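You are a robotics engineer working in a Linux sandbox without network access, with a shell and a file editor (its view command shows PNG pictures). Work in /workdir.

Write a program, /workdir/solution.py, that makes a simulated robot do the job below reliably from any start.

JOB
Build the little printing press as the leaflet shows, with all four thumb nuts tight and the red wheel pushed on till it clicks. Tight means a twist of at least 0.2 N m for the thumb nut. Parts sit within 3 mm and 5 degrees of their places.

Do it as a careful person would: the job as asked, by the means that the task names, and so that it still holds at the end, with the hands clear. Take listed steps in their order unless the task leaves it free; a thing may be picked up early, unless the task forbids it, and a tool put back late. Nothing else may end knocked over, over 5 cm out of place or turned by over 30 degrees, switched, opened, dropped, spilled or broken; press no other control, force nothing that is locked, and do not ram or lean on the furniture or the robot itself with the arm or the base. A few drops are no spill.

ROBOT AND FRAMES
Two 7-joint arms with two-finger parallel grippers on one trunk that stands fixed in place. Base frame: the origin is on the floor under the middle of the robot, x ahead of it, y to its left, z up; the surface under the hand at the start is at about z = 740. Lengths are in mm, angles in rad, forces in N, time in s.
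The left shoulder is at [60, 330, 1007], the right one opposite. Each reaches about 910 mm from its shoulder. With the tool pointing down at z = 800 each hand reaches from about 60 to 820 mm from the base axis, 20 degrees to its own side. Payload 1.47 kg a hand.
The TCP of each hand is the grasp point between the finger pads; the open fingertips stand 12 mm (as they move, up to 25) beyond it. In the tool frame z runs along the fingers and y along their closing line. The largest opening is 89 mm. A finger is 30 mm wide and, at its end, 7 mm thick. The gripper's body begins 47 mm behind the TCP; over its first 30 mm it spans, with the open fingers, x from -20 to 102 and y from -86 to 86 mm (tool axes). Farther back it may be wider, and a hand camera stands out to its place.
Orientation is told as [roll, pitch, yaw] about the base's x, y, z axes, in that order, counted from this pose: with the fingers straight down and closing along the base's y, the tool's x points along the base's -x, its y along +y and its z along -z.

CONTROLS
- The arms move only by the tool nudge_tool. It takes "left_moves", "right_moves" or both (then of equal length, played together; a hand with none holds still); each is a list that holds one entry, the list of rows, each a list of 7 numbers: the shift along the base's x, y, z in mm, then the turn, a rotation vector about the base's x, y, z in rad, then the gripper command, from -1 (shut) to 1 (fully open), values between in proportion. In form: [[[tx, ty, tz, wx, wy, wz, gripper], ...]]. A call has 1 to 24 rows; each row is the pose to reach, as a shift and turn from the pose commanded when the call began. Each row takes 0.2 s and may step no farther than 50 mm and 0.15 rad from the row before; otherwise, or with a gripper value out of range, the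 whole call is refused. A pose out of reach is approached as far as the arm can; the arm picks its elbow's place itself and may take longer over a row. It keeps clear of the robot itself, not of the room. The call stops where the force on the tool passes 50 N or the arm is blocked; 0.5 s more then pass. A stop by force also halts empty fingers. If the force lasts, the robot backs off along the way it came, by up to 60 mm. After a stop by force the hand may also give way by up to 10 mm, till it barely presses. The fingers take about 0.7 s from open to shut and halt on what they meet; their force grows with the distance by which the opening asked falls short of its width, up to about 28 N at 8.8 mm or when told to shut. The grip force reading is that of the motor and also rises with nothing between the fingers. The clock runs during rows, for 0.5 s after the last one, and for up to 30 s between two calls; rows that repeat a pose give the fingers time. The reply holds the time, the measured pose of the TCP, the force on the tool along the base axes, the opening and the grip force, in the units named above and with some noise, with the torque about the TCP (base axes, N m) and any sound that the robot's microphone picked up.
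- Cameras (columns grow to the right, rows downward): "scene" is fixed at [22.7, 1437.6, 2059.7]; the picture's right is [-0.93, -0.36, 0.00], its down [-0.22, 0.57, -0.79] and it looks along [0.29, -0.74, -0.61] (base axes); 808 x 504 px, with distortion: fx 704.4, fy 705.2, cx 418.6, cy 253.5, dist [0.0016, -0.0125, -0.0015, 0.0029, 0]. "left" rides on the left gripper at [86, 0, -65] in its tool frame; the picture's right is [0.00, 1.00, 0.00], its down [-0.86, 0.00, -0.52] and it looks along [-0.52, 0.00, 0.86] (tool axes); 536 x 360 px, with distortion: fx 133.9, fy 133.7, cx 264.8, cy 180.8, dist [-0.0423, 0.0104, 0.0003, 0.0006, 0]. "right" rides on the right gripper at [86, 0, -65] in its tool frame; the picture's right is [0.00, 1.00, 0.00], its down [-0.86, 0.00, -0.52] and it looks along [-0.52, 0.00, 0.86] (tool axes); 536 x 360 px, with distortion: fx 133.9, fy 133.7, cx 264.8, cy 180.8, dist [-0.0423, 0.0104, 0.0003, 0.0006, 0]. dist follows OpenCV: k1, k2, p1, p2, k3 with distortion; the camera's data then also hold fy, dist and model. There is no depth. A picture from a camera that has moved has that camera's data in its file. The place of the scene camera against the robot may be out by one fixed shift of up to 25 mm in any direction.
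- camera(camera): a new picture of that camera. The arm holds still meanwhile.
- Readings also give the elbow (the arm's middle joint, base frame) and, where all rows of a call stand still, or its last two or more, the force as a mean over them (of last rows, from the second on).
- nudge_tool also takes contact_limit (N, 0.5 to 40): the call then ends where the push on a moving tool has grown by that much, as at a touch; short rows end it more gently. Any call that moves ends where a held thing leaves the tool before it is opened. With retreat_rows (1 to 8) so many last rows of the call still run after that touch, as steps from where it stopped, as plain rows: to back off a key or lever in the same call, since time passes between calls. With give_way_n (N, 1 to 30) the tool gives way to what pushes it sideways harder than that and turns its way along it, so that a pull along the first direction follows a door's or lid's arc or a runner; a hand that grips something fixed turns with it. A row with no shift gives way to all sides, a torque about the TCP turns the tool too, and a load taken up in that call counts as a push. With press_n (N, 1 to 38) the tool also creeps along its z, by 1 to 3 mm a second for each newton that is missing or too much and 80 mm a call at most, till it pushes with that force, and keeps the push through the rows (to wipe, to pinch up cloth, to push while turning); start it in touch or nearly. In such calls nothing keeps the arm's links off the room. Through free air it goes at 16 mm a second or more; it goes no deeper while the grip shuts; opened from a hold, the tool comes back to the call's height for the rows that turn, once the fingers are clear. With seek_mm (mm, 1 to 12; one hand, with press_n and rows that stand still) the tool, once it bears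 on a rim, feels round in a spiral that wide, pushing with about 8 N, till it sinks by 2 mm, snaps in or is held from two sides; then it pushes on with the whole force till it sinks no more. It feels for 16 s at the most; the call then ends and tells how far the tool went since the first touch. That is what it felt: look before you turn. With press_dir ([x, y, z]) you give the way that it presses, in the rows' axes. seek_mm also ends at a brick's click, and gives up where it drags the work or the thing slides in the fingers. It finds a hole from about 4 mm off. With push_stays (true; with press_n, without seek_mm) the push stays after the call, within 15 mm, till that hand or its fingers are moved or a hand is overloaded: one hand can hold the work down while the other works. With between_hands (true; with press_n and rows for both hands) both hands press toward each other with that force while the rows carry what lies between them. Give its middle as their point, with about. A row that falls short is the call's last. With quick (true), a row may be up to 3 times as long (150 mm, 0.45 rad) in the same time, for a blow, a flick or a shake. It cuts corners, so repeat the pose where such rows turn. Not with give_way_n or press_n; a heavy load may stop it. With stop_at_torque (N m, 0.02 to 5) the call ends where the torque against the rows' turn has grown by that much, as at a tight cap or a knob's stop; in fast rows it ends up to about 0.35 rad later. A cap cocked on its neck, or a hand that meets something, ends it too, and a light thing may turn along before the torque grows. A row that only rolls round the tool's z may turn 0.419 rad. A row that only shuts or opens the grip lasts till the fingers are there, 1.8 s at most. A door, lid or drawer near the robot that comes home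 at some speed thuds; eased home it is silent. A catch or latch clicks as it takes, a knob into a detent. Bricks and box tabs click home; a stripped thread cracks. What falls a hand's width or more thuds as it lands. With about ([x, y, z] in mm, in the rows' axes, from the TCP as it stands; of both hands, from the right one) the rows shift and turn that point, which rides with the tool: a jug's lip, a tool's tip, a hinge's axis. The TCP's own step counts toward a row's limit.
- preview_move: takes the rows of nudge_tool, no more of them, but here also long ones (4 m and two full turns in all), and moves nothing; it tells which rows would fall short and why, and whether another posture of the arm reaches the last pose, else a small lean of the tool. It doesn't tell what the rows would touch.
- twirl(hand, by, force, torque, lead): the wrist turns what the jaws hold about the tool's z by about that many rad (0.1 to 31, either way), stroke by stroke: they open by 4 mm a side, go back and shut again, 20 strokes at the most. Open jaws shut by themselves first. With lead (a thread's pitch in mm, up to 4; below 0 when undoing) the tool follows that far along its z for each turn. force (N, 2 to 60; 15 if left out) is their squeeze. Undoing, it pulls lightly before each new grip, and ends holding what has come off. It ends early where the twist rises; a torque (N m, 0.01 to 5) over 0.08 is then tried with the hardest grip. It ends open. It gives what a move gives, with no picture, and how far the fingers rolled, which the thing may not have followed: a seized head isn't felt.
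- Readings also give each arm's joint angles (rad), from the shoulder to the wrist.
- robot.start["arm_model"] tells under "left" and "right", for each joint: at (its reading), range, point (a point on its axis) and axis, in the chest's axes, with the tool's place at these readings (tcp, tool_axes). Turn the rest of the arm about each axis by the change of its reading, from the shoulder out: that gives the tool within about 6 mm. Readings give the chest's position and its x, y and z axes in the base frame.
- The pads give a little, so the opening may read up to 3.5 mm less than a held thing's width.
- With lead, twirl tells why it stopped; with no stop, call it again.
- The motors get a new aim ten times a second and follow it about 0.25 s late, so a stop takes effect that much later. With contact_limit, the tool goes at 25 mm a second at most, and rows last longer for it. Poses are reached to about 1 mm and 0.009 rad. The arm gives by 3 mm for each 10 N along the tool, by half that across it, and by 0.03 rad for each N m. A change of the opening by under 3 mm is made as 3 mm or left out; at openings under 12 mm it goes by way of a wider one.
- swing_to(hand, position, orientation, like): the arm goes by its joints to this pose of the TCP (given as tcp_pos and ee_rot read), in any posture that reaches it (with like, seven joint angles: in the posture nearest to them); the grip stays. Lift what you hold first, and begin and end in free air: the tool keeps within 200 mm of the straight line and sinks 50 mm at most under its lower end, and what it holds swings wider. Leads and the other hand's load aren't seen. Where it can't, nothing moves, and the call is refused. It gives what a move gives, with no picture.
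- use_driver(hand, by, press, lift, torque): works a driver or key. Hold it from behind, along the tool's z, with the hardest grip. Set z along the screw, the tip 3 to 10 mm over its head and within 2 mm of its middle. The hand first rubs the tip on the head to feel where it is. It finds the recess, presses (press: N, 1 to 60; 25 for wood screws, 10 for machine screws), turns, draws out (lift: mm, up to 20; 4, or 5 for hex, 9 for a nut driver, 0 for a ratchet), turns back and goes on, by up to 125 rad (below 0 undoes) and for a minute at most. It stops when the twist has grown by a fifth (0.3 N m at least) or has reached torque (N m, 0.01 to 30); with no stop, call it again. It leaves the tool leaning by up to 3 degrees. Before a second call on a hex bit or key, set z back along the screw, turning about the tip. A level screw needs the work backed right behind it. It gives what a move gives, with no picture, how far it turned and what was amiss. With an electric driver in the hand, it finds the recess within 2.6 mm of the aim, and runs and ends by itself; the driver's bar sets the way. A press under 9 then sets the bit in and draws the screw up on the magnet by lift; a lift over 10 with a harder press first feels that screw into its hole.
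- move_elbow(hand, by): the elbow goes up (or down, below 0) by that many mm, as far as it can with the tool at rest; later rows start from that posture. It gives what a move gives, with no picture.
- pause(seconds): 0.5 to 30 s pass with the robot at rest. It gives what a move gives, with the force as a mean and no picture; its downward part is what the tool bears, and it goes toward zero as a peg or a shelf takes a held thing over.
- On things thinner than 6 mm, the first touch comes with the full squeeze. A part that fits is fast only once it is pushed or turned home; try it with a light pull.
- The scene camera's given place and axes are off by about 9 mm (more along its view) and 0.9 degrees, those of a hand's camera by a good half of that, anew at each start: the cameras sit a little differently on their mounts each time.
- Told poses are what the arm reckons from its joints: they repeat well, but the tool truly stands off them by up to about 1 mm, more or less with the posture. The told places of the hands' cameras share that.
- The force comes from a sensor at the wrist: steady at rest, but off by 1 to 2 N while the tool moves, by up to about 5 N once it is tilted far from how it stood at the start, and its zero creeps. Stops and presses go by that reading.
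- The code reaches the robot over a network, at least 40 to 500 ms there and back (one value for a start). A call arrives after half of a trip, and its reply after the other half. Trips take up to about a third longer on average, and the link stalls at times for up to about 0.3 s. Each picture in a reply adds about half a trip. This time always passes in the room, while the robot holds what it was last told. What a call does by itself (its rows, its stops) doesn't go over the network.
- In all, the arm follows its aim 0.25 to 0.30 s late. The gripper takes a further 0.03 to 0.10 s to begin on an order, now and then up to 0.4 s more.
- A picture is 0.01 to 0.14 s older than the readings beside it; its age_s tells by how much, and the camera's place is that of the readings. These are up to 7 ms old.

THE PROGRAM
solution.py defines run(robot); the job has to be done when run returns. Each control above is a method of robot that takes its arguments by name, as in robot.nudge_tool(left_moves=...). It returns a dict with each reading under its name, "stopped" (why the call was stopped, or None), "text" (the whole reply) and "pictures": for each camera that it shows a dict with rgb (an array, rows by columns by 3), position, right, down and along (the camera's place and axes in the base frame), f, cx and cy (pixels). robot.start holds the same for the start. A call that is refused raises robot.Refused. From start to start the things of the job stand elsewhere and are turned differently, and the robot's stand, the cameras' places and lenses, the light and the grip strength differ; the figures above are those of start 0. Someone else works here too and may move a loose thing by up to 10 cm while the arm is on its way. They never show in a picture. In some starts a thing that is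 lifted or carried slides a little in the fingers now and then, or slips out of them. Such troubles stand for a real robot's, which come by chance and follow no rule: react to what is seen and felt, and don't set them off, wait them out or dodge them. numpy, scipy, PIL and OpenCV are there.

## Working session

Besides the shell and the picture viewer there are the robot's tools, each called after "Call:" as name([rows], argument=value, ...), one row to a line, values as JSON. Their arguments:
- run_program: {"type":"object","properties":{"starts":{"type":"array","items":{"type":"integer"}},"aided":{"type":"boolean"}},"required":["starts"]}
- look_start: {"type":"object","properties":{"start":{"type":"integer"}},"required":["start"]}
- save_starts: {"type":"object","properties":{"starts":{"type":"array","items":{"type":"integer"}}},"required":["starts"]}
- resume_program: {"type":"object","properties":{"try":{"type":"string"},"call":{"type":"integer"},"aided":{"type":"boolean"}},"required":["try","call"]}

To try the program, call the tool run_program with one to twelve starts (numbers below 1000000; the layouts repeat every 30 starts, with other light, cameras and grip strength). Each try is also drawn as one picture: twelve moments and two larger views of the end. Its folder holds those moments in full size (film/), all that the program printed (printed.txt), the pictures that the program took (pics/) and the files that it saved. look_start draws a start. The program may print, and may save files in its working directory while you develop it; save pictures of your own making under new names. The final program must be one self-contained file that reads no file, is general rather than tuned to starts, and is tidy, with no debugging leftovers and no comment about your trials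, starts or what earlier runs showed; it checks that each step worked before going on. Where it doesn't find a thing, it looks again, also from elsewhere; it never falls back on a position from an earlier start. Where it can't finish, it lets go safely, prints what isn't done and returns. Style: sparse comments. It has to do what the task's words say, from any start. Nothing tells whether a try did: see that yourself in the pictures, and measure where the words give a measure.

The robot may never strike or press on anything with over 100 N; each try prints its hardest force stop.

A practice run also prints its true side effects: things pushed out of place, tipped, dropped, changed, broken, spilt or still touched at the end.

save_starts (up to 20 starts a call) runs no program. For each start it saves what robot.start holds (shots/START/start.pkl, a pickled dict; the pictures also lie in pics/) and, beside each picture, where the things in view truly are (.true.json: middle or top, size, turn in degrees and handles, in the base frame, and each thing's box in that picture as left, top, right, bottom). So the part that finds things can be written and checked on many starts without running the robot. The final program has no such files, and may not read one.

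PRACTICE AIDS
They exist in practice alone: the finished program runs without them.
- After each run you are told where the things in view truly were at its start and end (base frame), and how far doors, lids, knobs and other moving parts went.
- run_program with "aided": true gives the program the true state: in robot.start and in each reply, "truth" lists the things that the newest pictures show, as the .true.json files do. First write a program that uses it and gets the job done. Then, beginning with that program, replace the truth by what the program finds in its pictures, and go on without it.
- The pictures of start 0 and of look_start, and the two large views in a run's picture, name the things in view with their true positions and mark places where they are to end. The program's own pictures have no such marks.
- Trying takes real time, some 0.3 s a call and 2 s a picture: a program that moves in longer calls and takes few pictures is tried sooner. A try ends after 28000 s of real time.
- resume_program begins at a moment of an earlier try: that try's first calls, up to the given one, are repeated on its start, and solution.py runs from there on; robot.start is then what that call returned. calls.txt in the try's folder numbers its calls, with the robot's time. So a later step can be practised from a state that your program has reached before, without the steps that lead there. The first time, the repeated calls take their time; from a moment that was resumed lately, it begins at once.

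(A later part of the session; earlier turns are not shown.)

```bash
cd /workdir/dev; cat src/g_plan.py src/h_rig.py
```

```text
# ---------------------------------------------------------------- choosing grasps

def over(kind, tool, height):
    """The tool on its way down to a part, which stays midway between the fingers; the wheel's rim needs a slanting way."""
    return shifted(tool, height * (-tool[:3, 2] if kind is WHEEL else unit(EZ - tool[2, 1] * tool[:3, 1])))


def blocked(tools, gap, obstacles):
    """Which of these tool poses put a corner of the hand into the table or an obstacle."""
    corners = gripper(round(gap))[0].corners
    corners = np.c_[corners, np.ones(len(corners))][corners[:, 2] > -115].T
    hit = (tools[:, 2] @ corners).min(1) < TABLE + 1.4
    for B, TB in obstacles:
        if not hit.all() and np.linalg.norm(tools[0, :3, 3] - apply(TB, B.middle)) < B.radius + 230:
            free = np.nonzero(~hit)[0]
            Q = ((inv(TB) @ tools[free])[:, :3] @ corners).transpose(0, 2, 1)
            near = np.all((Q > B.low) & (Q < B.high), -1)
            hit[free[np.nonzero(near)[0][B.distances(Q[near]) < 1.4]]] = True
    return hit


class Stop:
    """All ways for one arm to stand at a part, to take it or to leave it; checked as they are asked for."""

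    def __init__(self, arm, thing, T, obstacles, rise=None, way=EZ, drop=0, rough=True):
        self.arm, self.thing, self.obstacles, self.rise, self.way, self.drop = arm, thing, obstacles, rise, way, drop
        self.kind = kind = thing.kind
        self.ways = kind.turns if rise else kind.slanted
        self.parts = T @ self.ways
        lean = np.arccos(np.clip(-kind.holds[:, :3, 2] @ self.parts[:, 2, :3].T, -1, 1))
        g, v = np.nonzero((lean < 1.15) & ((kind.penalties[:, None] < ROUGH) | rough))
        tools, lean = self.parts[v] @ kind.holds[g], lean[g, v]
        stretch = np.maximum(arm.stretch(tools), arm.stretch(shifted(tools, way * (rise or HOVER))))
        inward = np.sum(tools[:, :2, 0] * unit(arm.shoulder[:2] - tools[:, :2, 3]), -1)
        cost = lean ** 2 + 0.3 * lean + 0.01 * np.maximum(stretch - REACH + 20, 0) + 2 * np.maximum(inward - 0.9, 0)
        cost += arm.aversion(tools) + v // len(kind.turns)
        good = (stretch <= REACH) & arm.spans(tools)
        for width in set(kind.widths):
            i = good & (kind.widths[g] == width)
            good[i] = ~blocked(shifted(tools[i], way * drop), width + 9, obstacles)
        self.grasps, self.turns, self.tools, self.cost = g[good], v[good], tools[good], cost[good]
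        self.checked, self.detail = np.zeros(len(self.cost), bool), np.zeros(len(self.cost))

    def least(self):
        """For each grasp, the cost of its cheapest way."""
        least = np.full(len(self.kind.holds), np.inf)
        np.minimum.at(least, self.grasps, self.cost)
        return least

    def cheapest(self, grasp):
        return np.where(self.grasps == grasp, self.cost, np.inf).argmin()

    def check(self, i):
        """Checks one way; like ways that aren't checked yet then count as less hopeful."""
        grasp, tool = self.grasps[i], self.tools[i]
        if not self.kind.fits(grasp):
            self.cost[self.grasps == grasp] = np.inf
            return 0
        extra, detail = (self.leaving if self.rise else self.taking)(tool, self.kind.widths[grasp])
        same = ~self.checked & (np.abs(self.tools - tool).max((1, 2)) < 1e-3)
        self.cost[same] += extra
        self.checked[same], self.detail[same] = True, detail
        self.cost[~self.checked] += 0.002 + 0.3 * min(extra, 0.3) * alike(self.tools[~self.checked], tool, 0.2)
        return 1

    def room(self, gap, *tools):
        least = 5.0
        for T in tools:
            if least > 1.4:
                least = min(least, clearance([(gripper(round(gap))[0], T)], self.obstacles, 5))
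        return least

    def taking(self, tool, width):
        room = self.room(width, tool, shifted(tool, 15 * EZ))
        hover = over(self.kind, tool, HOVER)
        for spare in (24, 16, 10) if room > 1.4 and self.arm.stretch(hover) < REACH else ():
            wide = self.room(width + spare, *(over(self.kind, tool, d) for d in (0, 20, 38, HOVER)))
            if wide > (3.5 if spare > 10 else 2):
                if self.arm.reaches([hover, tool], self.obstacles):
                    unseen = max(0.8 - showing(Thing(self.kind, self.parts[0]), hover, self.obstacles), 0)
                    return 0.01 * (24 - spare) + 0.04 * (10 - room - wide) + 0.6 * unseen, width + spare
                break
        return np.inf, 0

    def leaving(self, seated, width):
        drops = [d for d in (0, 2, 4, 6, 8, 10, 12, 14, 16, 19, 22, 28, 36, 46, 56, 66) if d <= self.drop]
        if self.room(width + 9, shifted(seated, self.way * self.drop)) > 1.4:
            for drop in drops:
                tool = shifted(seated, self.way * drop)
                room = self.room(width + 9, tool, tool @ flat(0, 0, -18))
                if room > (2.4 if drop < self.drop else 1.4):
                    room = min(room, self.room(width, *(shifted(seated, self.way * h) for h in np.linspace(drop, self.rise, 3))))
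                    if room > 1.4 and self.arm.reaches([shifted(seated, self.way * self.rise), tool], self.obstacles):
                        return 0.02 * drop + 0.04 * (5 - room), drop
        return np.inf, 0


class Plan:
    def __init__(self, source, target, i, j):
        self.source, self.arm, self.thing, self.grasp = source, source.arm, source.thing, source.grasps[i]
        self.hold, self.width = source.kind.holds[self.grasp], source.kind.widths[self.grasp]
        self.turn, self.gap = source.ways[source.turns[i]], source.detail[i]
        self.goal, self.drop, self.rise, self.way = target.parts[target.turns[j]], target.detail[j], target.rise, target.way


def graspable(arms, thing, obstacles):
    stops = [Stop(arm, thing, thing.T, obstacles) for arm in arms]
    return best_plan([(stop, stop) for stop in stops]) is not None


def lump(thing, way):
    """A stand-in for a part that is to slide this way: the fingers close round it anyhow, or push it, shut."""
    kind, P = copy.copy(thing.kind), apply(thing.T, thing.solid.corners)
    centre, spots, grasps = np.r_[thing.middle[:2], max(P[:, 2].min(), TABLE) + 8], [], []
    for close in map(level, range(0, 180, 15)):
        span = (P - centre) @ close
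        if np.ptp(span) < 64:
            spots.append((centre + close * (span.max() + span.min()) / 2, close, np.ceil(np.ptp(span))))
    rear = centre - way * ((centre - P) @ way).max()
    spots += [(rear - 16 * way, way, 0), (rear - 30 * way, np.cross(EZ, way), 0)]
    for (spot, close, width), lean, aside in itertools.product(spots, np.radians(range(-60, 61, 10)), range(-16, 17, 4)):
        z = rot(close * lean) @ -EZ
        x = np.cross(close, z)
        tip = spot + aside * np.cross(close, EZ) + (15.3 * abs(x[2]) - 5) * EZ
        if abs((spot - tip) @ x) < 14 and (spot - tip) @ z < 1:
            penalty = (not width) + 0.04 * abs((spot - tip) @ x) + 0.05 * max((spot - tip) @ z + 4, 0)
            grasps += [(pose(tip - fingertip(width) * z, np.c_[s * x, s * close, z]), width, penalty) for s in (1, -1)]
    holds, kind.widths, kind.penalties = map(np.array, zip(*grasps))
    kind.holds = inv(thing.T) @ holds
    kind.turns = kind.slanted = np.eye(4)[None]
    return Thing(kind, thing.T)


def best_plan(pairs, patience=600):
    """A cheap grasp that works at both stops of one of these pairs, or None."""
    least = {stop: stop.least() for pair in pairs for stop in pair}
    while patience > 0 and pairs:
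        totals = np.array([least[a] + least[b] + a.kind.penalties for a, b in pairs])
        if not np.isfinite(totals.min()):
            break
        k, grasp = np.unravel_index(totals.argmin(), totals.shape)
        a, b = pairs[k]
        i, j = a.cheapest(grasp), b.cheapest(grasp)
        if a.checked[i] and b.checked[j]:
            return Plan(a, b, i, j)
        stop, i = (b, j) if a.checked[i] else (a, i)
        patience -= stop.check(i)
        least[stop] = stop.least()
    return None


# ---------------------------------------------------------------- moving and looking about the table

class Rig:
    """The robot and what it knows of the table."""

    def __init__(self, robot):
        self.robot, self.reading = robot, dict(robot.start)
        self.arms = [Arm(self, hand) for hand in HANDS]
        self.F, self.things, self.rests, self.busy = None, [], [], None
        self.lost, self.letdowns, self.slots, self.clicked, self.leaflet = [], [], [], False, flat(200, -60, 0)

    def call(self, name, **arguments):
        try:
            reply = getattr(self.robot, name)(**arguments)
        except self.robot.Refused as refusal:
            raise Trouble(f"the robot refused: {refusal}")
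        self.reading.update(reply)
        snap, click, pop = (str(reply.get("heard")).rfind(sound) for sound in ("snap", "click", "pop"))
        if max(snap, click, pop) >= 0:
            self.clicked = max(snap, click) > pop
        return reply

    def look(self, arm):
        return View(self.call("camera", camera=arm.hand)["pictures"][arm.hand], arm)

    def loose(self, kind):
        return [t for t in self.things if t.kind is kind and t.seat is None]

    def solids(self, *but):
        fixed = [(FRAME, self.F), (LEAFLET, self.F @ self.leaflet), (STORES, self.F)]
        return fixed + [(t.solid, t.T) for t in self.things if t not in but]

    def obstacles(self, *but):
        return self.solids(*but) + self.rests if self.F is not None else []

    def parking(self, arm):
        return tool_pose(vec(360, 470 * arm.side, 1030, 0, 0, 1.57 * arm.side))

    def park(self):
        if self.busy:
            self.travel(self.busy, self.parking(self.busy), hold=0)
        self.busy = None

    def travel(self, arm, goal, gap=None, hold=2):
        """Goes through free air to `goal`: straight where the arm stays well placed, else by its joints, high up."""
        if self.busy is not arm:
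            self.park()
        self.busy, load = arm, arm.load
        hand, obstacles = gripper(round(arm.gap if gap is None else gap))[0], self.obstacles(load)
        if gap is not None and abs(gap - arm.asked) > 2:
            if clearance([(hand, arm.T)], obstacles, 6) < 6:
                self.travel(arm, tool_pose(arm.raised(stance(arm.T), 970)), hold=0)
            arm.jaws(gap)

        def room(T):
            return clearance([(hand, T)] + ([(load.solid, T @ load.hold)] if load else []), obstacles, 14)

        route = arm.route(arm.T, arm.q, goal, room, obstacles)
        upright = arm.upright(goal)
        if route is None or upright is not None and np.abs(route[1] - upright)[:6].max() > (1.0 if load else 0.6):
            here, there = (tool_pose(arm.raised(stance(T), 1030)) for T in (arm.T, goal))
            start = arm.upright(there)
            if start is not None and arm.route(there, start, goal, room, obstacles):
                straight = [np.r_[here[:3, 3], 0, 0, stance(here)[5] + turn] for turn in (0, 0.8, -0.8, 1.6, -1.6)]
                tops = [here] + [tool_pose(arm.raised(s, 0)) for s in straight]
                up = next(filter(None, (arm.route(arm.T, arm.q, top, room, obstacles) for top in tops)), None)
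                if not (arm.drive(up[0], room) if up else arm.creep(*map(tool_pose, arm.climb(stance(arm.T), 1030)), limit=10) < 20):
                    arm.shunned.append(goal)
                    raise Trouble("the arm was stopped on its way up")
                if not arm.swing(there) and arm.swing(self.parking(arm)):
                    arm.swing(there)
                route = arm.route(arm.T, arm.q, goal, room, obstacles)
        if route is None or not arm.drive(route[0] + [goal] * max(hold, not route[0]), room):
            arm.shunned.append(goal)
            raise Trouble("the arm was stopped on its way" if route else "there is no free way")

    def tour(self, arm, stances):
        """Pictures from those of these stances that the arm gets to."""
        for s in stances:
            try:
                self.travel(arm, tool_pose(arm.raised(vec(*s), 0)), None if arm.load else OPEN)
            except Trouble:
                continue
            yield self.look(arm)

    def round_trip(self, arm, shift=0):
        (x, y), s = self.F[:2, 3] + shift, arm.side
        return list(self.tour(arm, [
            (520, y + 330 * s, 990, 0, 0, 0.7 * s), (x - 20, y + 10 * s, 935, 0, 0, (0.45 if y * s < 230 else 0.9) * s),
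            (x - 10, y, 935, 0, 0, 1.57 * s), (x + 20, y, 935, 0, -0.4, 3.14 * s),
            (x + 30, y + 280 * s, 960, 0, -0.5, 3.14 * s), (450, y + 230 * s, 960, 0, -0.5, 3.14 * s)]))

    def survey(self):
        """Finds the frame, sets the hand cameras right by it, and finds the parts."""
        views = [View(self.reading["pictures"][arm.hand], arm) for arm in self.arms]
        for arm in self.arms:
            arm.swing(self.parking(arm))
        self.F = find_frame(views)
        for arm, y in itertools.product(self.arms, (0, 250)):
            if self.F is None:
                self.F = find_frame(list(self.tour(arm, [(480, y * arm.side, 1100, 0, 0, a * arm.side) for a in (0.7, 1.57)])))
        if self.F is None:
            raise Trouble("the frame was not found")
        views, fits = [], []
        for arm in self.arms:
            own = self.round_trip(arm)
            if len(own) < 3:
                raise Trouble("the frame can't be looked at")
            F, _ = calibrate(own, self.F, (14, 10, 8, 6, 4, 3))
            F, support = calibrate(own, F, (2, 1.5, 1.5))
            views += own
            fits.append((support - 0.002 * np.linalg.norm(F[:3, 3] - arm.shoulder), F))
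        self.F = max(fits, key=lambda fit: fit[0])[1]
        self.leaflet = find_leaflet(self.F, views)
        for kind in BOLD_FIRST:
            for find in discover(kind, len(kind.seats), views, self.solids(), self.area(self.F[:2, 3], 690), False):
                self.things.append(Thing(kind, find.T))
                if kind.rest:
                    self.rests.append((kind.rest, flat(*find.T[:2, 3], TABLE, heading(find.T))))
                    self.slots.append((kind, find.T))

    def area(self, place, half):
        x, y = place
        return table_grid(3.0, TABLE, (max(x - half, 255), min(x + half, self.F[0, 3] + 290)), (y - half, y + half))

    def floors(self):
        """Grids over the frame's base and over the bed, where a dropped part may come to lie."""
        tops = [(self.F, 39, 125)] + [(t.T, 6, 92) for t in self.things if t.kind is BED]
        return [apply(T, table_grid(3.0, z, (-42, 43), (-y, y))) for T, z, y in tops]

    def missing(self, kind):
        return len(kind.seats) - sum(t.kind is kind for t in self.things)

    def forget(self, thing, in_vain=False):
        self.things.remove(thing)
        self.lost.append(thing.middle[:2])
        if in_vain:
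            self.letdowns.append(thing)

    def candidates(self, kind, wanted, views, grid):
        """The likeliest parts of this kind, leaving out places where it has often been sought in vain."""
        vain = [t.middle for t in self.letdowns if t.kind is kind]
        finds = discover(kind, wanted + len(vain) // 3, views, self.solids(), grid, True)
        for floor in self.floors() if sum(find.mark > 0.28 for find in finds) < wanted else ():
            finds += [find for find in discover(kind, 1, views, self.solids(), floor, True) if find.mark > 0.25 and find.pixels > 200]
        things = [Thing(kind, find.T) for find in sorted(finds, key=lambda find: -find.mark)]
        return [t for t in things if sum(np.linalg.norm(t.middle - place) < 40 for place in vain) < 3][:wanted]

    def vantages(self, arm, place):
        (x, y), s, z = place, arm.side, 1000 if arm.load else 920
        return [arm.raised(vec(*v), 0) for v in (
            (x, y, z, 0, 0, 1.57 * s), (x - 70, y + 60 * s, z, 0, 0, 0.7 * s), (x - 20, y - 70 * s, z, 0, -0.2, 2.6 * s),
            (x + 20, y, z + 40, 0, -0.4, 3.14 * s), (x - 60, y, z + 60, 0, 0, 0.3 * s), (x - 20, y, z, 0, -0.4, -1.57 * s))]

    def view_of(self, thing, arm, tool, gap=None):
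        """A picture of a loose part from this tool pose or, if it is hidden from there, from a better one."""
        others = self.solids(thing, arm.load)
        share = showing(thing, tool, others)
        if share < 0.5:
            shares = [(min(showing(thing, tool_pose(s), others), 0.8), s) for s in self.vantages(arm, thing.middle[:2])]
            for view in self.tour(arm, [s for better, s in sorted(shares, key=lambda pair: -pair[0]) if better > share + 0.15]):
                return view
        self.travel(arm, tool, gap)
        return self.look(arm)

    def search_near(self, place):
        """Looks from three sides at a place where something is amiss, and finds anew the parts that have moved."""
        arm = min(self.arms, key=lambda a: abs(place[1] - a.shoulder[1]) - 150 * (a is self.busy))
        views = list(itertools.islice(self.tour(arm, self.vantages(arm, place)), 3))
        if len(views) < 2:
            return
        for thing in [t for t in self.things if t.seat is None and np.linalg.norm(t.middle[:2] - place) < 200]:
            find = Find(thing.kind, thing.T, views, self.solids(thing), 0.3)
            if find.pixels > 150 and find.mark < 0.1:
                self.things.remove(thing)
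        for kind in filter(self.missing, BOLD_FIRST):
            for thing in self.candidates(kind, self.missing(kind), views, self.area(place, 300)):
                self.things.append(thing)
                if np.linalg.norm(thing.middle[:2] - place) > 150:
                    self.forget(thing)

    def follow_up(self):
        """Looks at the places where parts were lost or glimpsed."""
        for _ in range(6):
            if self.lost and any(map(self.missing, KINDS)):
                self.search_near(self.lost.pop(0))
        self.lost.clear()

    def search(self, kinds):
        """Looks all over the table for the missing parts of these kinds; False if some stay missing."""
        for shift in (vec(0, 0), vec(60, -110), vec(-80, 110), vec(-150, -200)):
            if any(map(self.missing, kinds)):
                views = [view for arm in sorted(self.arms, key=lambda a: a is not self.busy) for view in self.round_trip(arm, shift)]
                for kind in filter(self.missing, kinds):
                    things = self.candidates(kind, self.missing(kind) + 1, views, self.area(self.F[:2, 3], 750))
                    self.lost += [thing.middle[:2] for thing in things]
                self.follow_up()
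                if shift[0] > 0:
                    self.letdowns.clear()
        return not any(map(self.missing, kinds))
```

```bash
cd /workdir/dev; sed -n 1,330p src/i_job.py
```

```text
# ---------------------------------------------------------------- handling parts

class Builder(Rig):
    def __init__(self, robot):
        super().__init__(robot)
        self.open = [(kind, seat) for kind in KINDS for seat in range(len(kind.seats))]

    def seat_pose(self, kind, seat, F=None):
        return (self.F if F is None else F) @ flat(*kind.seats[seat])

    def sources(self, things):
        return [Stop(arm, t, t.T, self.obstacles(t)) for t in things for arm in self.arms]

    def plan_mount(self, sources, seat):
        kind = sources[0].kind
        goal = shifted(self.seat_pose(kind, seat), kind.way * kind.short)
        obstacles = self.obstacles(*self.loose(kind))
        targets = {arm: Stop(arm, sources[0].thing, goal, obstacles, kind.rise, kind.way, kind.drop, False) for arm in self.arms}
        return best_plan([(source, targets[source.arm]) for source in sources]), targets

    def free_spots(self, thing, near):
        """Level places on the table with room all round for this part and the fingers, the nearest first."""
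        x, y = self.F[:2, 3]
        grid = table_grid(30.0, TABLE + 6, (310, x), (y - 480, y + 480)).reshape(-1, 3)
        room = np.min([S.distances(apply(inv(T), grid)) for S, T in self.obstacles(thing)], 0)
        room = np.minimum(room, grid[:, 0] - 270) - thing.solid.radius
        cost = np.linalg.norm(grid[:, :2] - near, axis=1) + 6 * np.maximum(70 - room, 0)
        return [grid[k] * (1, 1, 0) for k in np.argsort(cost) if room[k] > 15]

    def stands(self, thing, lies):
        """Free places for a part to lie in one of these ways."""
        kind = thing.kind
        for lie, spot in itertools.product(lies, self.free_spots(thing, vec(430, 0))[:12:6]):
            for quarter in range(4 if lie[2, 2] < 0.9 or kind.rest else 1 + kind.flips):
                yield flat(*spot, quarter * np.pi / 2) @ kind.lying(lie)

    def plan_shift(self, sources, targets):
        """A plan to lay a part down for a better grasp: upright, else nearer to it, else handier, else toppling."""
        thing, kind = sources[0].thing, sources[0].kind
        obstacles, R = self.obstacles(thing), kind.toppled(thing.T)[:3, :3]
        tipped = R[2, 2] < 0.9

        def move(stops, poses, test=lambda T: True):
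            for T in poses:
                plan = best_plan([(s, Stop(s.arm, thing, T, obstacles, 24, drop=10 * tipped)) for s in stops], 150)
                if plan and test(T):
                    return plan

        def at(T):
            return [Stop(arm, thing, T, obstacles) for arm in self.arms]

        def mountable(T):
            return not targets or best_plan([(s, targets[s.arm]) for s in at(T)])

        slots = [T for owner, T in self.slots
                 if owner is kind and kind.rest is RACK and clearance([(kind.solid, T)], self.solids(), 4) > 3]
        plan = move(sources, [*slots, *self.stands(thing, kind.lies[:1])], mountable)
        if plan or not tipped:
            return plan
        better = sorted((lie for lie in kind.lies if lie[2, 2] > R[2, 2] + 0.5), key=lambda lie: -lie[2, 2])
        tilts = [R @ rot(axis * 0.8) for axis in (EY, -EY, EX, -EX)]
        return move(sources, self.stands(thing, better[1:])) \
            or move(sources, self.stands(thing, [R]), lambda T: mountable(T) or move(at(T), self.stands(thing, better))) \
            or move(sources, self.stands(thing, [lie for lie in tilts if lie[2, 2] > R[2, 2] + 0.15]))

    def sight_loose(self, thing, view, reach, turn):
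        """Finds a loose part anew, near where it should lie."""
        kind, S, others = thing.kind, thing.solid, self.solids(thing)
        rough = locate(S, turned(S, thing.T, np.radians(range(-turn, turn + 1, 12))), [view], [view.uncovered(others)], reach)
        find = max((Find(kind, T, [view], others, 0.3) for T in (thing.T, rough)), key=lambda find: find.score)
        if find.pixels < 60:
            return
        if find.score < 0.5 or find.support < 0.12:
            self.forget(thing, True)
            raise Trouble(f"the {kind.name} is not where it was")
        unmoved, support, _ = settle(S, thing.T, [view], [0.6, 0.6, 0.5, 0.003, 0.003, 0.02], (3, 2, 1.5, 1.5), others)
        thing.T = unmoved if support > 0.88 * find.support else kind.like(find.T, thing.T)

    def take(self, plan, lift=28):
        """Looks at the part from close by, pinches it and lifts it."""
        arm, thing = plan.arm, plan.thing
        kind, grasp = thing.kind, plan.turn @ plan.hold
        if thing.seat is None:
            planned = thing.T @ grasp
            self.sight_loose(thing, self.view_of(thing, arm, over(kind, planned, HOVER), plan.gap), 16, 24)
            shift, turn = apart(thing.T @ grasp, planned)
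            if shift > 5 or turn > 0.12:
                raise Trouble(f"the {kind.name} lies otherwise")
        tool = thing.T @ grasp
        if self.busy is not arm or abs(arm.asked - plan.gap) > 2 or apart(arm.T, over(kind, tool, HOVER))[0] > 7:
            self.travel(arm, over(kind, tool, HOVER), plan.gap)
        if arm.creep(over(kind, tool, 30), tool, limit=6) < 3:
            arm.jaws(0)
        if arm.asked or abs(arm.gap - plan.width) > 2:
            arm.jaws(plan.gap)
            arm.line(over(kind, tool, HOVER))
            arm.shunned.append(tool)
            if thing.seat is None:
                self.forget(thing, True)
            raise Trouble(f"the {kind.name} was missed")
        thing.hold = shifted(inv(plan.hold), (inv(arm.T) @ tool)[:3, 3] * (1, 0, 1))
        arm.load, thing.width, thing.origin = thing, arm.gap, thing.T @ plan.turn
        self.clicked &= kind is not WHEEL
        if lift and not arm.line(shifted(arm.T, lift * EZ), pace=0.1, hold=0, contact_limit=17):
            arm.line(tool, pace=0.1)
            self.let_go(arm)
            raise Trouble(f"the {kind.name} is caught")

    def sight_load(self, arm, view):
        """Finds how the part sits between the fingers, where it may have sagged or swung."""
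        thing, camera = arm.load, inv(view.T) @ arm.T
        S, others, droop = thing.solid, self.solids(thing), 0.04 if thing.kind is BED else 0.004
        pivot = vec(0, 0, fingertip(thing.width) - 5)

        def fit(sag, sigma, reaches):
            def hold(x):
                sunk = shifted(thing.hold, -(sag + x[6]) * arm.T[2, :3])
                return nudged(sunk, x[:6], apply(inv(sunk), pivot))

            x, support, _ = align(S, [view], lambda x, k: camera @ hold(x), sigma, reaches, others)
            return support, hold(x)

        support, hold = fit(0, [1.2, 0.5, 0.5, droop, 0.012, 0.004, 0.4], (3, 2, 1.5, 1.5))
        for slack, swing, gain in ((1, 0.015, 0.07), (5, 0.15, 0.15)):
            if slack == 1 or support < 0.35:
                sigma = [slack, 0.5, 0.5 * slack, 3 * droop, swing, 0.01, 3]
                other = max((fit(sag, sigma, (9, 6, 4, 3, 2, 1.5)[2 * (slack == 1):]) for sag in (2, 7)), key=lambda f: f[0])
                moved = np.linalg.norm(apply(other[1], S.corners) - apply(hold, S.corners), axis=1).max()
                if moved < 0.6 * S.radius and other[0] > support + (gain if moved > 2 else 0.3):
                    support, hold = other
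        thing.hold, thing.T = hold, arm.T @ hold
        return support

    def sight_frame(self, view):
        """The frame as this picture shows it, which shares the picture's errors with the parts in it."""
        return settle(FRAME, self.F, [view], [1, 1, 0.7, 0.002, 0.002, 0.004], (3, 2, 1.5, 1.5), self.solids()[3:])[0]

    def feel_in(self, arm, tool, start, end):
        """Slides the load from `start` to `end` along its way; where it is held up, it is rubbed about till it drops in."""
        kind, way = arm.load.kind, arm.load.kind.way
        arm.send([shifted(tool, way * start)] * 3)
        idle, side, deepest = arm.force, np.zeros(3), np.inf

        def bearing():
            """The height, the place to the side at which the load would be free, and the push from the side."""
            offset, push = (arm.T - tool)[:3, 3], arm.force - idle
            push -= way * (push @ way)
            return offset @ way, offset - way * (offset @ way) + 0.15 * push, np.linalg.norm(push)

        for attempt in range(10):
            arm.creep(shifted(tool, side + way * end), limit=8 if deepest < kind.drop else 4, sprung=attempt > 0)
            height, free, push = bearing()
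            if kind is NUT and height < -0.8 and arm.creep(shifted(tool, side - 4 * way), limit=2) < 1:
                break
            if height < end + (3.2 if end < 0 else 1) or attempt > 3 and height < kind.drop - 8:
                return shifted(tool, side)
            if height < deepest - 2.5:
                base, deepest, widths = free, height, [2, 3, 2.5, 4]
            if push > 2.5 and np.linalg.norm(free - side) > 0.3:
                arm.send([shifted(tool, free + way * (height + 2))] * 2, sprung=True)
                side = free
            elif widths:
                rub = [shifted(tool, base + d + way * (height - 1.5)) for d in widths.pop(0) * kind.rub]
                arm.send(rub, sprung=True, contact_limit=9)
                side = bearing()[1]
            else:
                break
        arm.line(shifted(tool, side + way * start), pace=0.25)
        raise Trouble(f"the {kind.name} does not go in")

    def set_in(self, plan, seat):
        """Brings the held part to its seat, slides it in and lets go."""
        arm, thing, kind, way = plan.arm, plan.thing, plan.thing.kind, plan.way
        for attempt in range(3):
            self.travel(arm, shifted(plan.goal, way * plan.rise) @ inv(thing.hold))
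            view = self.look(arm)
            self.sight_load(arm, view)
            goal = self.sight_frame(view) @ inv(self.F) @ plan.goal
            tool = goal @ inv(thing.hold)
            if apart(tool, plan.goal @ plan.hold)[0] > 12 or arm.follow(arm.q, [shifted(tool, way * plan.rise)]) is None \
                    or clearance([(gripper(round(thing.width + 7))[0], shifted(tool, way * plan.drop))], self.obstacles(thing), 1) < 0:
                raise Trouble(f"the {kind.name} has slid in the fingers")
            arm.line(shifted(tool, way * plan.rise))
            try:
                if kind is BED:
                    tilted = nudged(tool, np.r_[0, 0, 0, 0.04 * goal[:3, 0] * -1], thing.hold[:3, 3])
                    arm.line(shifted(tilted, way * plan.rise))
                    tool = shifted(tool, (self.feel_in(arm, tilted, plan.rise, 5) - tilted)[:3, 3])
                    if arm.creep(shifted(tool, -1.5 * way), limit=6) > 3:
                        arm.line(shifted(tilted, way * 5), shifted(tilted, way * plan.rise), pace=0.25)
                        raise Trouble("the bed does not go down")
                    # A slight wag lets the far end drop between the walls.
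                    arm.send([nudged(arm.T, np.r_[0, 0, 0, a * EZ], np.zeros(3)) for a in np.repeat([0.013, -0.013, 0], 3)])
                else:
                    tool = self.feel_in(arm, tool, plan.rise, plan.drop or -1.5)
                break
            except Trouble:
                arm.check_load()
                if attempt == 2:
                    arm.shunned.append(tool)
                    raise
        self.let_go(arm, way)
        thing.T, thing.seat = goal if kind is NUT else plan.goal, seat

    def let_go(self, arm, way=EZ):
        width = arm.load.width
        arm.jaws(width + 9)
        clear = arm.T @ flat(0, 0, -18)
        arm.line(clear, tool_pose(arm.raised(stance(shifted(clear, 25 * way)), 0)), pace=0.2, hold=2, contact_limit=15)

    def set_down(self, arm, T, drop=0):
        """Lays the held part down, or lets it go just above the table; unless it stands firmly, it has to be found anew."""
        thing = arm.load
        self.travel(arm, shifted(T, 24 * EZ) @ inv(thing.hold))
        self.sight_load(arm, self.look(arm))
        tool = T @ inv(thing.hold)
        if apart(tool, arm.T)[1] > 0.25:
            tool = shifted(arm.T, -24 * EZ)
        arm.line(shifted(tool, 20 * EZ))
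        arm.creep(shifted(tool, (drop or -4) * EZ))
        T = arm.T @ thing.hold
        thing.T, thing.seat = rested(thing.kind, thing.kind.toppled(T)), None
        self.let_go(arm)
        if drop or T[2, 2] < 0.97:
            self.forget(thing)

    def put_back(self, arm):
        """Lays the held part where it was taken from, else on a free spot, else on whatever is under it."""
        thing = arm.load
        hand, obstacles = gripper(round(thing.width + 8))[0], self.obstacles(thing)
        lying = thing.kind.lying(thing.kind.toppled(arm.T @ thing.hold)[:3, :3])
        spots = self.free_spots(thing, arm.T[:2, 3])[:24:6]
        for T in [thing.origin] + [shifted(lying, spot + h * EZ) for h in (0, 8, 16) for spot in spots]:
            tool = T @ inv(thing.hold)
            above = shifted(tool, 24 * EZ)
            if clearance([(hand, tool)], obstacles, 1) > 0 and (T is thing.origin or arm.reaches([above, tool], obstacles)) \
                    and all(apart(above, failed)[0] > 5 for failed in arm.shunned):
                return self.set_down(arm, T)
        arm.creep(shifted(arm.T, (TABLE - arm.T[2, 3]) * EZ))
        thing.T = arm.T @ thing.hold
        self.forget(thing)
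        self.let_go(arm)

    def plan_push(self, thing, point, gap):
        """An arm and a tool pose with the fingertips' foremost edge at this point of a seated part."""
        way, hand, options = thing.kind.way, gripper(round(gap))[0], []
        swings = (0,) if gap else (0, 0.35, -0.35)
        for arm, lean, swing, sign in itertools.product(self.arms, np.radians(range(-65, 66, 5)), swings, (0, np.pi)):
            R = rot(EZ * swing) @ rot(EY * lean) @ DOWN @ rot(EZ * sign)
            tool = pose(point - R @ vec(-15 * np.sign(way @ R[:, 0]), 0, fingertip(gap)), R)
            if lean and R[:, 2] @ way < -0.7 and arm.stretch(tool) < REACH - 4:
                inward = R[:2, 0] @ unit(arm.shoulder[:2] - point[:2])
                cost = abs(lean) + abs(swing) + 0.3 * (arm is not self.busy) + 3 * max(inward - 0.7, 0)
                options.append((cost + arm.aversion(tool[None])[0], arm, tool))
        for _, arm, tool in sorted(options, key=lambda option: option[0]):
            if clearance([(hand, tool)], self.obstacles(thing), 3) > 1 \
                    and clearance([(hand, shifted(tool, (4 + thing.kind.short) * way))], self.obstacles(), 3) > 1.5 \
                    and arm.reaches([shifted(tool, 25 * way), shifted(tool, -5 * way)], self.obstacles()):
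                return arm, tool
        raise Stuck(f"the {thing.kind.name} can't be pushed home")

    def push_home(self, thing):
        """Pushes a white bearing down with the shut fingers, or the wheel's rim with the open ones till it clicks."""
        kind, way = thing.kind, thing.kind.way
        home, gap = self.seat_pose(kind, thing.seat), OPEN if kind is WHEEL else 0
        arm, tool = self.plan_push(thing, apply(home, kind.knob), gap)
        self.travel(arm, shifted(tool, 25 * way), gap)
        idle = arm.force
        arm.creep(shifted(tool, -2 * way), limit=5)
        for _ in range(32):
            left, push = (arm.T - tool)[:3, 3] @ way, (arm.force - idle) @ way
            firm = push > 44 or self.clicked if kind is WHEEL else push > (8 if left < 1.5 else 20)
            if firm or left < -7 or not arm.send([shifted(arm.aim, -way)] * 3, sprung=True):
                break
        arm.line(shifted(tool, 3 * way), pace=0.02, hold=0, sprung=True)
        arm.line(shifted(tool, 25 * way), pace=0.3)
        if not (self.clicked if kind is WHEEL else abs(left) < 2.5):
            arm.shunned.append(tool)
            raise Trouble(f"the {kind.name} does not go home")
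        thing.T = home

    def recover(self):
        """Frees the hands after a step has gone wrong, and looks for what was lost."""
        for arm in self.arms:
            thing = arm.load
            if thing and arm.gap < 4:
                thing.T, arm.load = arm.T @ thing.hold, None
                self.forget(thing)
            elif thing:
                thing.width = arm.gap
                self.put_back(arm)
            elif arm.asked == 0 and arm.gap > 4:
                arm.jaws(arm.gap + 8)
        self.follow_up()

    def shift(self, things, targets=None):
        """Moves one of these parts to a better place; False if none can be taken."""
        for thing in things:
            sources = [s for s in self.sources([thing]) if best_plan([(s, s)])]
            plan = sources and self.plan_shift(sources, targets)
            if plan:
                self.take(plan)
                self.set_down(plan.arm, plan.goal, plan.drop)
                self.follow_up()
                return True
        return False

    def ways_out(self, thing):
        """Straight ways along which a part can slide to where it can be gripped, the shortest first."""
        obstacles, ways = self.obstacles(thing), range(0, 360, 15)
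        for length in range(20, 260, 20):
            ends = {a: shifted(thing.T, length * level(a)) for a in ways}
            ways = [a for a in ways if clearance([(thing.solid, shifted(ends[a], 3 * EZ))], obstacles, 2) > 1]
            for a in list(ways):
                if all(graspable(self.arms, Thing(thing.kind, shifted(ends[a], x * EX)), obstacles) for x in (0, 7, -7)):
                    ways.remove(a)
                    yield length * level(a)

    def rake_poses(self, thing, stroke):
        """Poses of a roller that stands on end behind this part, ready to push it along."""
        S, spot, way = GUIDE.solid, thing.middle * (1, 1, 0), unit(stroke)
        obstacles = self.obstacles(thing, *self.loose(GUIDE))
        tip = spot - way * (((spot - apply(thing.T, thing.solid.corners)) @ way).max() + 12) + EZ * (TABLE + 6)
        for trail, aside in itertools.product((0.3, 0.6, -0.15), (0, 0.2, -0.2)):
            up = unit(EZ - trail * way + aside * EX)
            T = pose(tip + 70.5 * up, rot(unit(np.cross(EX, up)) * np.arccos(up[0])))
            if clearance([(S, T), (S, shifted(T, stroke)), (S, shifted(T, 30 * EZ))], obstacles, 3) > 2.5:
                yield T
```

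```bash
cd /workdir/dev; sed -n '331,$p' src/i_job.py
```

```text
    def plan_rake(self, thing, sources):
        obstacles, sources = self.obstacles(*self.loose(GUIDE)), [source for source in sources if best_plan([(source, source)])]
        ways = self.ways_out(thing) if sources else ()
        for stroke in (length * unit(way) for way in ways for length in (40, 28) if length <= np.linalg.norm(way) + 9):
            swept = [(S, shifted(M, -share * stroke)) for S, M in obstacles for share in (0, 0.35, 0.7, 1)]
            for T in self.rake_poses(thing, stroke):
                targets = {arm: Stop(arm, sources[0].thing, T, swept, 40) for arm in {source.arm for source in sources}}
                for arm, target in targets.items():
                    target.cost[arm.stretch(shifted(target.tools, stroke)) > REACH] = np.inf
                plan = best_plan([(source, targets[source.arm]) for source in sources], 60)
                if plan:
                    return plan, stroke
        return None, None

    def rake(self, thing):
        """Pushes a part along, with a guide roller for a stick, till the fingers can get at it."""
        sources = self.sources([t for t in self.loose(GUIDE) if t is not thing])
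        for source in sources:
            source.cost[GUIDE.penalties[source.grasps] < ROUGH] = np.inf
        plan, stroke = self.plan_rake(thing, sources)
        if plan is None:
            return False
        arm, stick, source = plan.arm, plan.thing, plan.source
        source.cost[source.grasps != plan.grasp] = np.inf
        self.take(plan)
        for _ in range(10):
            self.travel(arm, shifted(plan.goal, 40 * EZ) @ inv(stick.hold))
            self.sight_load(arm, self.look(arm))
            tool = plan.goal @ inv(stick.hold)
            if apart(tool, plan.goal @ plan.hold)[1] > 0.15:
                raise Trouble("the roller has swung in the fingers")
            arm.line(shifted(tool, 38 * EZ))
            if arm.creep(tool) < 3:
                arm.creep(shifted(tool, stroke), limit=6)
                thing.T = shifted(thing.T, 0.6 * (arm.T - tool)[:3, 3] * (1, 1, 0))
            clear = shifted(arm.T, -0.3 * (arm.T - tool)[:3, 3] * (1, 1, 0))
            arm.line(clear, shifted(clear, 40 * EZ), pace=0.3, hold=2)
            view = self.view_of(thing, arm, arm.T)
            stick.T = arm.T @ stick.hold
            self.sight_loose(thing, view, 30, 84)
            stick.T = stick.origin
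            if graspable(self.arms, thing, self.obstacles(thing)):
                break
            plan, stroke = self.plan_rake(thing, [source])
            if plan is None:
                break
        self.put_back(arm)
        return True

    def plan_drag(self, thing):
        """A plan to slide a part along the table, and its stroke: the one that ends in the most room, if the hand can."""
        obstacles, options = self.obstacles(thing), []
        outward = unit((thing.middle - self.F[:3, 3]) * (1, 1, 0))

        def room(stroke):
            return clearance([(thing.solid, shifted(thing.T, stroke))], obstacles, 60, 0)

        def remote(stroke):
            return max(720, min(np.linalg.norm((thing.middle + stroke - arm.shoulder)[:2]) for arm in self.arms))

        here = room(0 * EX)
        for way, length in itertools.product(map(level, range(0, 360, 15)), (40, 80)):
            rooms = [room(way * d) for d in range(20, length + 1, 20)]
            gain = rooms[-1] - here + length * (0.2 * way @ outward - 0.1 * way[0] - 0.03)
            if here < 45 and min(rooms) > min(here, 2) - 1 and gain > 1 and thing.middle[0] + length * way[0] > 310 \
                    and remote(way * length) < remote(0 * EX) + 5:
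                options.append((gain, way * length))
        roomy = [stroke for _, stroke in sorted(options, key=lambda option: -option[0])]
        for stroke in itertools.chain(roomy, itertools.islice(self.ways_out(thing), 8)):
            part, goal = lump(thing, unit(stroke)), shifted(thing.T, stroke)
            plan = best_plan([(Stop(arm, part, part.T, obstacles), Stop(arm, part, goal, obstacles, 20)) for arm in self.arms], 60)
            if plan:
                return plan, stroke
        return None, None

    def drag(self, thing):
        """Slides a part that can't be gripped properly into the open."""
        plan, stroke = self.plan_drag(thing)
        if plan is None:
            return False
        arm, kind, tool, gap = plan.arm, plan.thing.kind, thing.T @ plan.hold, plan.gap * (plan.width > 0)
        self.travel(arm, over(kind, tool, HOVER), gap)
        if arm.creep(over(kind, tool, 30), tool, limit=6) < 4:
            arm.jaws(0)
            arm.creep(shifted(tool, stroke + EZ), limit=10)
            thing.T = shifted(thing.T, (arm.T - tool)[:3, 3] * (1, 1, 0))
            arm.jaws(gap)
        arm.shunned.append(tool)
        arm.line(tool_pose(arm.raised(stance(over(kind, arm.T, 30)), 0)), pace=0.2, contact_limit=15)
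        self.forget(thing)
        self.follow_up()
        return True

    def make_room(self, thing):
        """Moves a loose part away that keeps the fingers from this one."""
        gaps = {t: t.solid.distances(apply(inv(t.T), thing.middle[None]))[0] for t in self.things if t.seat is None}
        near = [t for t in sorted(gaps, key=gaps.get) if t is not thing and gaps[t] < 80 + thing.solid.radius]
        for k, other in enumerate(near):
            if graspable(self.arms, thing, self.obstacles(thing, *near[:k + 1])) and self.shift([other]):
                return True
        return False

    def behind(self, thing):
        x, y, _ = apply(inv(self.F), thing.middle)
        return 72 < x < 200 and abs(y) < 125

    def free(self, parts):
        """Does something to get one of these parts within reach; False if nothing can be done."""
        return any(map(self.make_room, parts)) or any(map(self.rake, filter(self.behind, parts))) \
            or any(map(self.drag, parts)) or any(map(self.rake, itertools.filterfalse(self.behind, parts)))

    def shut_in(self, thing):
        """Whether the press, as it grows, will keep the hand from a small part."""
        built = [(kind.solid, self.seat_pose(kind, seat)) for kind, seat in self.open if KINDS.index(kind) <= KINDS.index(thing.kind)]
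        return self.behind(thing) or not graspable(self.arms, thing, self.obstacles(*self.things) + built)

    def clear_site(self):
        """Fetches small parts from behind and beside the frame, while there is still room for the hand."""
        for _ in range(14):
            parts = [t for t in self.things if not t.kind.rest and self.shut_in(t)]
            parts.sort(key=lambda t: -abs(t.middle[1] - self.F[1, 3]))
            if not (self.shift(parts) or self.free(parts)):
                return

    def mount(self, kind, seat):
        """Brings a part of this kind to this seat."""
        for _ in range(5):
            if not self.loose(kind):
                self.search([kind])
            parts = self.loose(kind)
            if not parts:
                raise Stuck(f"no {kind.name} was found")
            plan, targets = self.plan_mount(self.sources(parts), seat)
            if plan:
                self.take(plan)
                self.set_in(plan, seat)
                return plan.thing
            if not (self.shift(parts, targets) or self.free(parts)):
                break
        for thing in self.loose(kind):
            self.forget(thing, True)
        raise Trouble(f"no {kind.name} can be taken")

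    def overlook(self, point):
        """A picture of a point of the press from above."""
        x, y, _ = point
        for arm in sorted(self.arms, key=lambda a: abs(y - a.shoulder[1]) - 200 * (a is self.busy)):
            for view in self.tour(arm, [(x - 50, y, 935, 0, 0, 0.6 * arm.side), (x, y, 935, 0, -0.2, 1.57 * arm.side)]):
                return view
        raise Trouble("the press can't be looked at")

    def gauge(self, thing, view, shifts, sigma):
        """How far a part is off its seat, how well its outline is met there, and how well its colour."""
        seen = self.sight_frame(view) @ inv(self.F)
        others = [(S, seen @ T) for S, T in self.solids(thing)]
        fits = [settle(thing.solid, shifted(seen @ thing.T, d), [view], sigma, (4, 3, 2, 1.5), others) for d in shifts]
        T, support, _ = max(fits, key=lambda fit: fit[1] + 0.08 * (fit is fits[0]))
        return (T - seen @ thing.T)[:3, 3], support, likeness(thing.solid, T, [view], others)[0]

    def confirm(self, thing):
        """Checks that a part is in its seat, or on the way in if it still has to be pushed."""
        kind, view = thing.kind, self.look(self.busy)
        slack = 0 if kind.knob is None else kind.drop
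        for last in (False, True):
            if last or likeness(thing.solid, thing.T, [view], self.solids(thing))[1] > 150:
                shifts = [kind.way * h for h in range(0, slack + 13, 6)]
                off, support, colour = self.gauge(thing, view, shifts, [1, 1, 1, 0.02, 0.02, 0.02] + 2 * np.r_[abs(kind.way), 0, 0, 0])
                present = support + 0.1 * colour > 0.2
                if present and off @ kind.way < slack + 5:
                    return
            view = None if last else self.overlook(thing.middle)
        thing.T, thing.seat = shifted(thing.T, off), None
        if not present:
            self.forget(thing)
        raise Trouble(f"the {kind.name} is not in its seat")

    # ------------------------------------------------------------ nuts and bed

    def plan_stroke(self, nut):
        """The arm and the tool poses for the longest turn of this nut, as upright as may be."""
        obstacles, options = self.obstacles(nut), []
        home = self.seat_pose(NUT, nut.seat)[:3, 3]
        for lean in (0, 0.14, -0.14, 0.28, -0.28, 0.42, -0.42):
            R = rot(EY * lean) @ DOWN
            hold = pose(EZ * (3.5 + 12 * abs(lean)) - R[:, 2] * fingertip(24.8), R)
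            tools = np.array([flat(*home, -a) @ hold for a in np.arange(45) * STEP])
            free = np.array([clearance([(gripper(32)[0], T)], obstacles, 3) > 1 for T in tools])
            for arm in self.arms:
                inward = np.sum(tools[:, :2, 0] * unit(arm.shoulder[:2] - tools[:, :2, 3]), 1)
                good = np.tile(free & (arm.stretch(tools) < REACH - 4) & (inward < 0.8), 2)
                for k in np.nonzero(good[:45])[0]:
                    run = np.arange(k, k + np.argmin(np.r_[good[k:k + 19], False])) % 45
                    cost = 8 * abs(lean) - len(run) + inward[run].max() + 2 * (arm is not self.busy) + 8 * arm.aversion(tools[k:k + 1])[0]
                    options.append((cost, arm, tools[run]))
            if lean <= 0 and options and min(option[0] for option in options) < 8 * abs(lean) - 17.5:
                break
        for _, arm, tools in sorted(options, key=lambda option: option[0])[:30]:
            if len(tools) > 5 and arm.reaches([shifted(tools[0], 28 * EZ), *tools], obstacles):
                heights = np.arange(len(tools))[::-1] * PITCH / 45
                return arm, [shifted(T, (nut.T[:3, 3] - home) * (1, 1, 0) + h * EZ) for T, h in zip(tools, heights)]
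        raise Stuck("a thumb nut is out of reach")

    def tighten(self, nut):
        """Runs the nut down its stud, stroke by stroke, and on till it takes a firm twist."""
        arm, stroke = self.plan_stroke(nut)
        axis, turned_by = nut.T[:3, 3], 0.0

        def twisted():
            return arm.get("ft_torque")[2] + np.cross(arm.T[:3, 3] - axis, arm.force)[2] / 1000

        def leave():
            arm.jaws(33)
            arm.line(shifted(arm.T, 30 * EZ), hold=2)

        self.travel(arm, shifted(stroke[0], 28 * EZ), 33)
        if arm.creep(stroke[0], limit=6) > 2.5:
            arm.shunned.append(stroke[0])
            leave()
            raise Trouble("the fingers don't get down to the thumb nut")
        idle = twisted()
        arm.jaws(0)
        while turned_by < 11 * 2 * np.pi and abs(arm.gap - 24.3) < 2.5:
            if not arm.send(stroke[1:], sprung=True, stop_at_torque=0.12):
                twists = []
                while len(twists) < 12 and apart(arm.aim, stroke[-1])[1] > 0.05:
                    arm.send([nudged(arm.aim, vec(0, 0, 0, 0, 0, -0.05), apply(inv(arm.aim), axis))] * 3, sprung=True)
                    twists.append(twisted() - idle)
                    if twists[-1] > 0.3 or len(twists) == 12 and np.median(twists[-5:]) > 0.22:
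                        leave()
                        nut.T = shifted(nut.T, -EZ * NUT.short)
                        return
            angle = apart(arm.aim, stroke[0])[1]
            back = stroke[min(int(angle / STEP), len(stroke) - 1)::-1] + stroke[:1] * 2
            arm.send([arm.aim] + back, [33] * len(back) + [0], sprung=True)
            turned_by += angle
        # A nut that has not taken the thread comes off with a light pull.
        if arm.gap > 20 and arm.creep(shifted(arm.T, 22 * EZ), limit=6) < 4:
            nut.hold, nut.width, nut.seat, arm.load = inv(stroke[0]) @ nut.T, arm.gap, None, nut
        else:
            leave()
        raise Trouble("the thumb nut does not get tight")

    def slide(self, thing, by, limit):
        """Pinches a seated part and slides it along, at most till it bears on something."""
        plan = best_plan([(source, source) for source in self.sources([thing])])
        if plan is None:
            raise Trouble(f"the {thing.kind.name} can't be got at")
        arm = plan.arm
        self.take(plan, 0)
        start = arm.T
        for _ in range(4):
            left = by + 0.3 * EZ - (arm.T - start)[:3, 3]
            if left @ unit(by) < 0.4:
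                break
            if not arm.line(shifted(arm.T, left), pace=0.025, hold=2, contact_limit=limit):
                arm.send([shifted(arm.T, -0.5 * unit(by))] * 3)
                break
        thing.T = shifted(thing.T, (arm.T - start)[:3, 3] * (1, 1, 0))
        self.let_go(arm)

    def centre_bed(self):
        """Rolls the bed to the middle of the press, if it has run off."""
        bed = self.seated(BED, 0)
        for _ in range(4):
            shifts = [EY * d for d in (0, 7, -7, 14, -14, 21, -21, 28, -28)]
            off, _, _ = self.gauge(bed, self.overlook(bed.middle + 30 * EX), shifts, [0.5, 6, 0.5, 0.003, 0.003, 0.003])
            bed.T = shifted(bed.T, EY * off[1])
            back = EY * (self.F - bed.T)[1, 3]
            if abs(back[1]) < 1.5:
                return
            self.slide(bed, back, 20)
        raise Trouble("the bed does not stay in the middle")

    # ------------------------------------------------------------ the whole job

    def persist(self, step, *arguments):
        """Tries a step till it works."""
        for _ in range(20):
            try:
                self.recover()
                return step(*arguments)
            except Trouble as trouble:
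                reason = str(trouble)
        raise Stuck(reason)

    def seated(self, kind, seat):
        return next((t for t in self.things if t.kind is kind and t.seat == seat), None)

    def fit(self, kind, seat):
        if kind is WHITE and not self.seated(kind, seat):
            # The top roller has to stand aside for the bearing to pass.
            self.slide(self.seated(TOP, 0), -7 * np.sign(kind.seats[seat][0]) * self.F[:3, 0], 10)
        thing = self.seated(kind, seat) or self.mount(kind, seat)
        self.confirm(thing)
        if kind is BED:
            self.centre_bed()
        elif kind is NUT:
            self.tighten(thing)
        elif kind.knob is not None:
            self.push_home(thing)

    def finish(self):
        """Centres the bed, which the wheel may have moved, and makes sure that the wheel has stayed on."""
        self.centre_bed()
        if not self.clicked:
            self.fit(WHEEL, 0)
            self.centre_bed()

    def build(self):
        self.persist(self.survey)
        self.persist(self.search, KINDS)
        self.persist(self.clear_site)
        while self.open:
            self.persist(self.fit, *self.open[0])
            self.open.pop(0)
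        self.persist(self.finish)


def run(robot):
    builder = Builder(robot)
    try:
        builder.build()
    except Stuck as reason:
        print(f"Not finished: {reason}.")
        print("Not done:", ", ".join(f"{kind.name} {seat + 1}" for kind, seat in builder.open) or "the last check of bed and wheel")
    try:
        builder.persist(builder.park)
    except Stuck:
        print("The hands could not be cleared away.")
```

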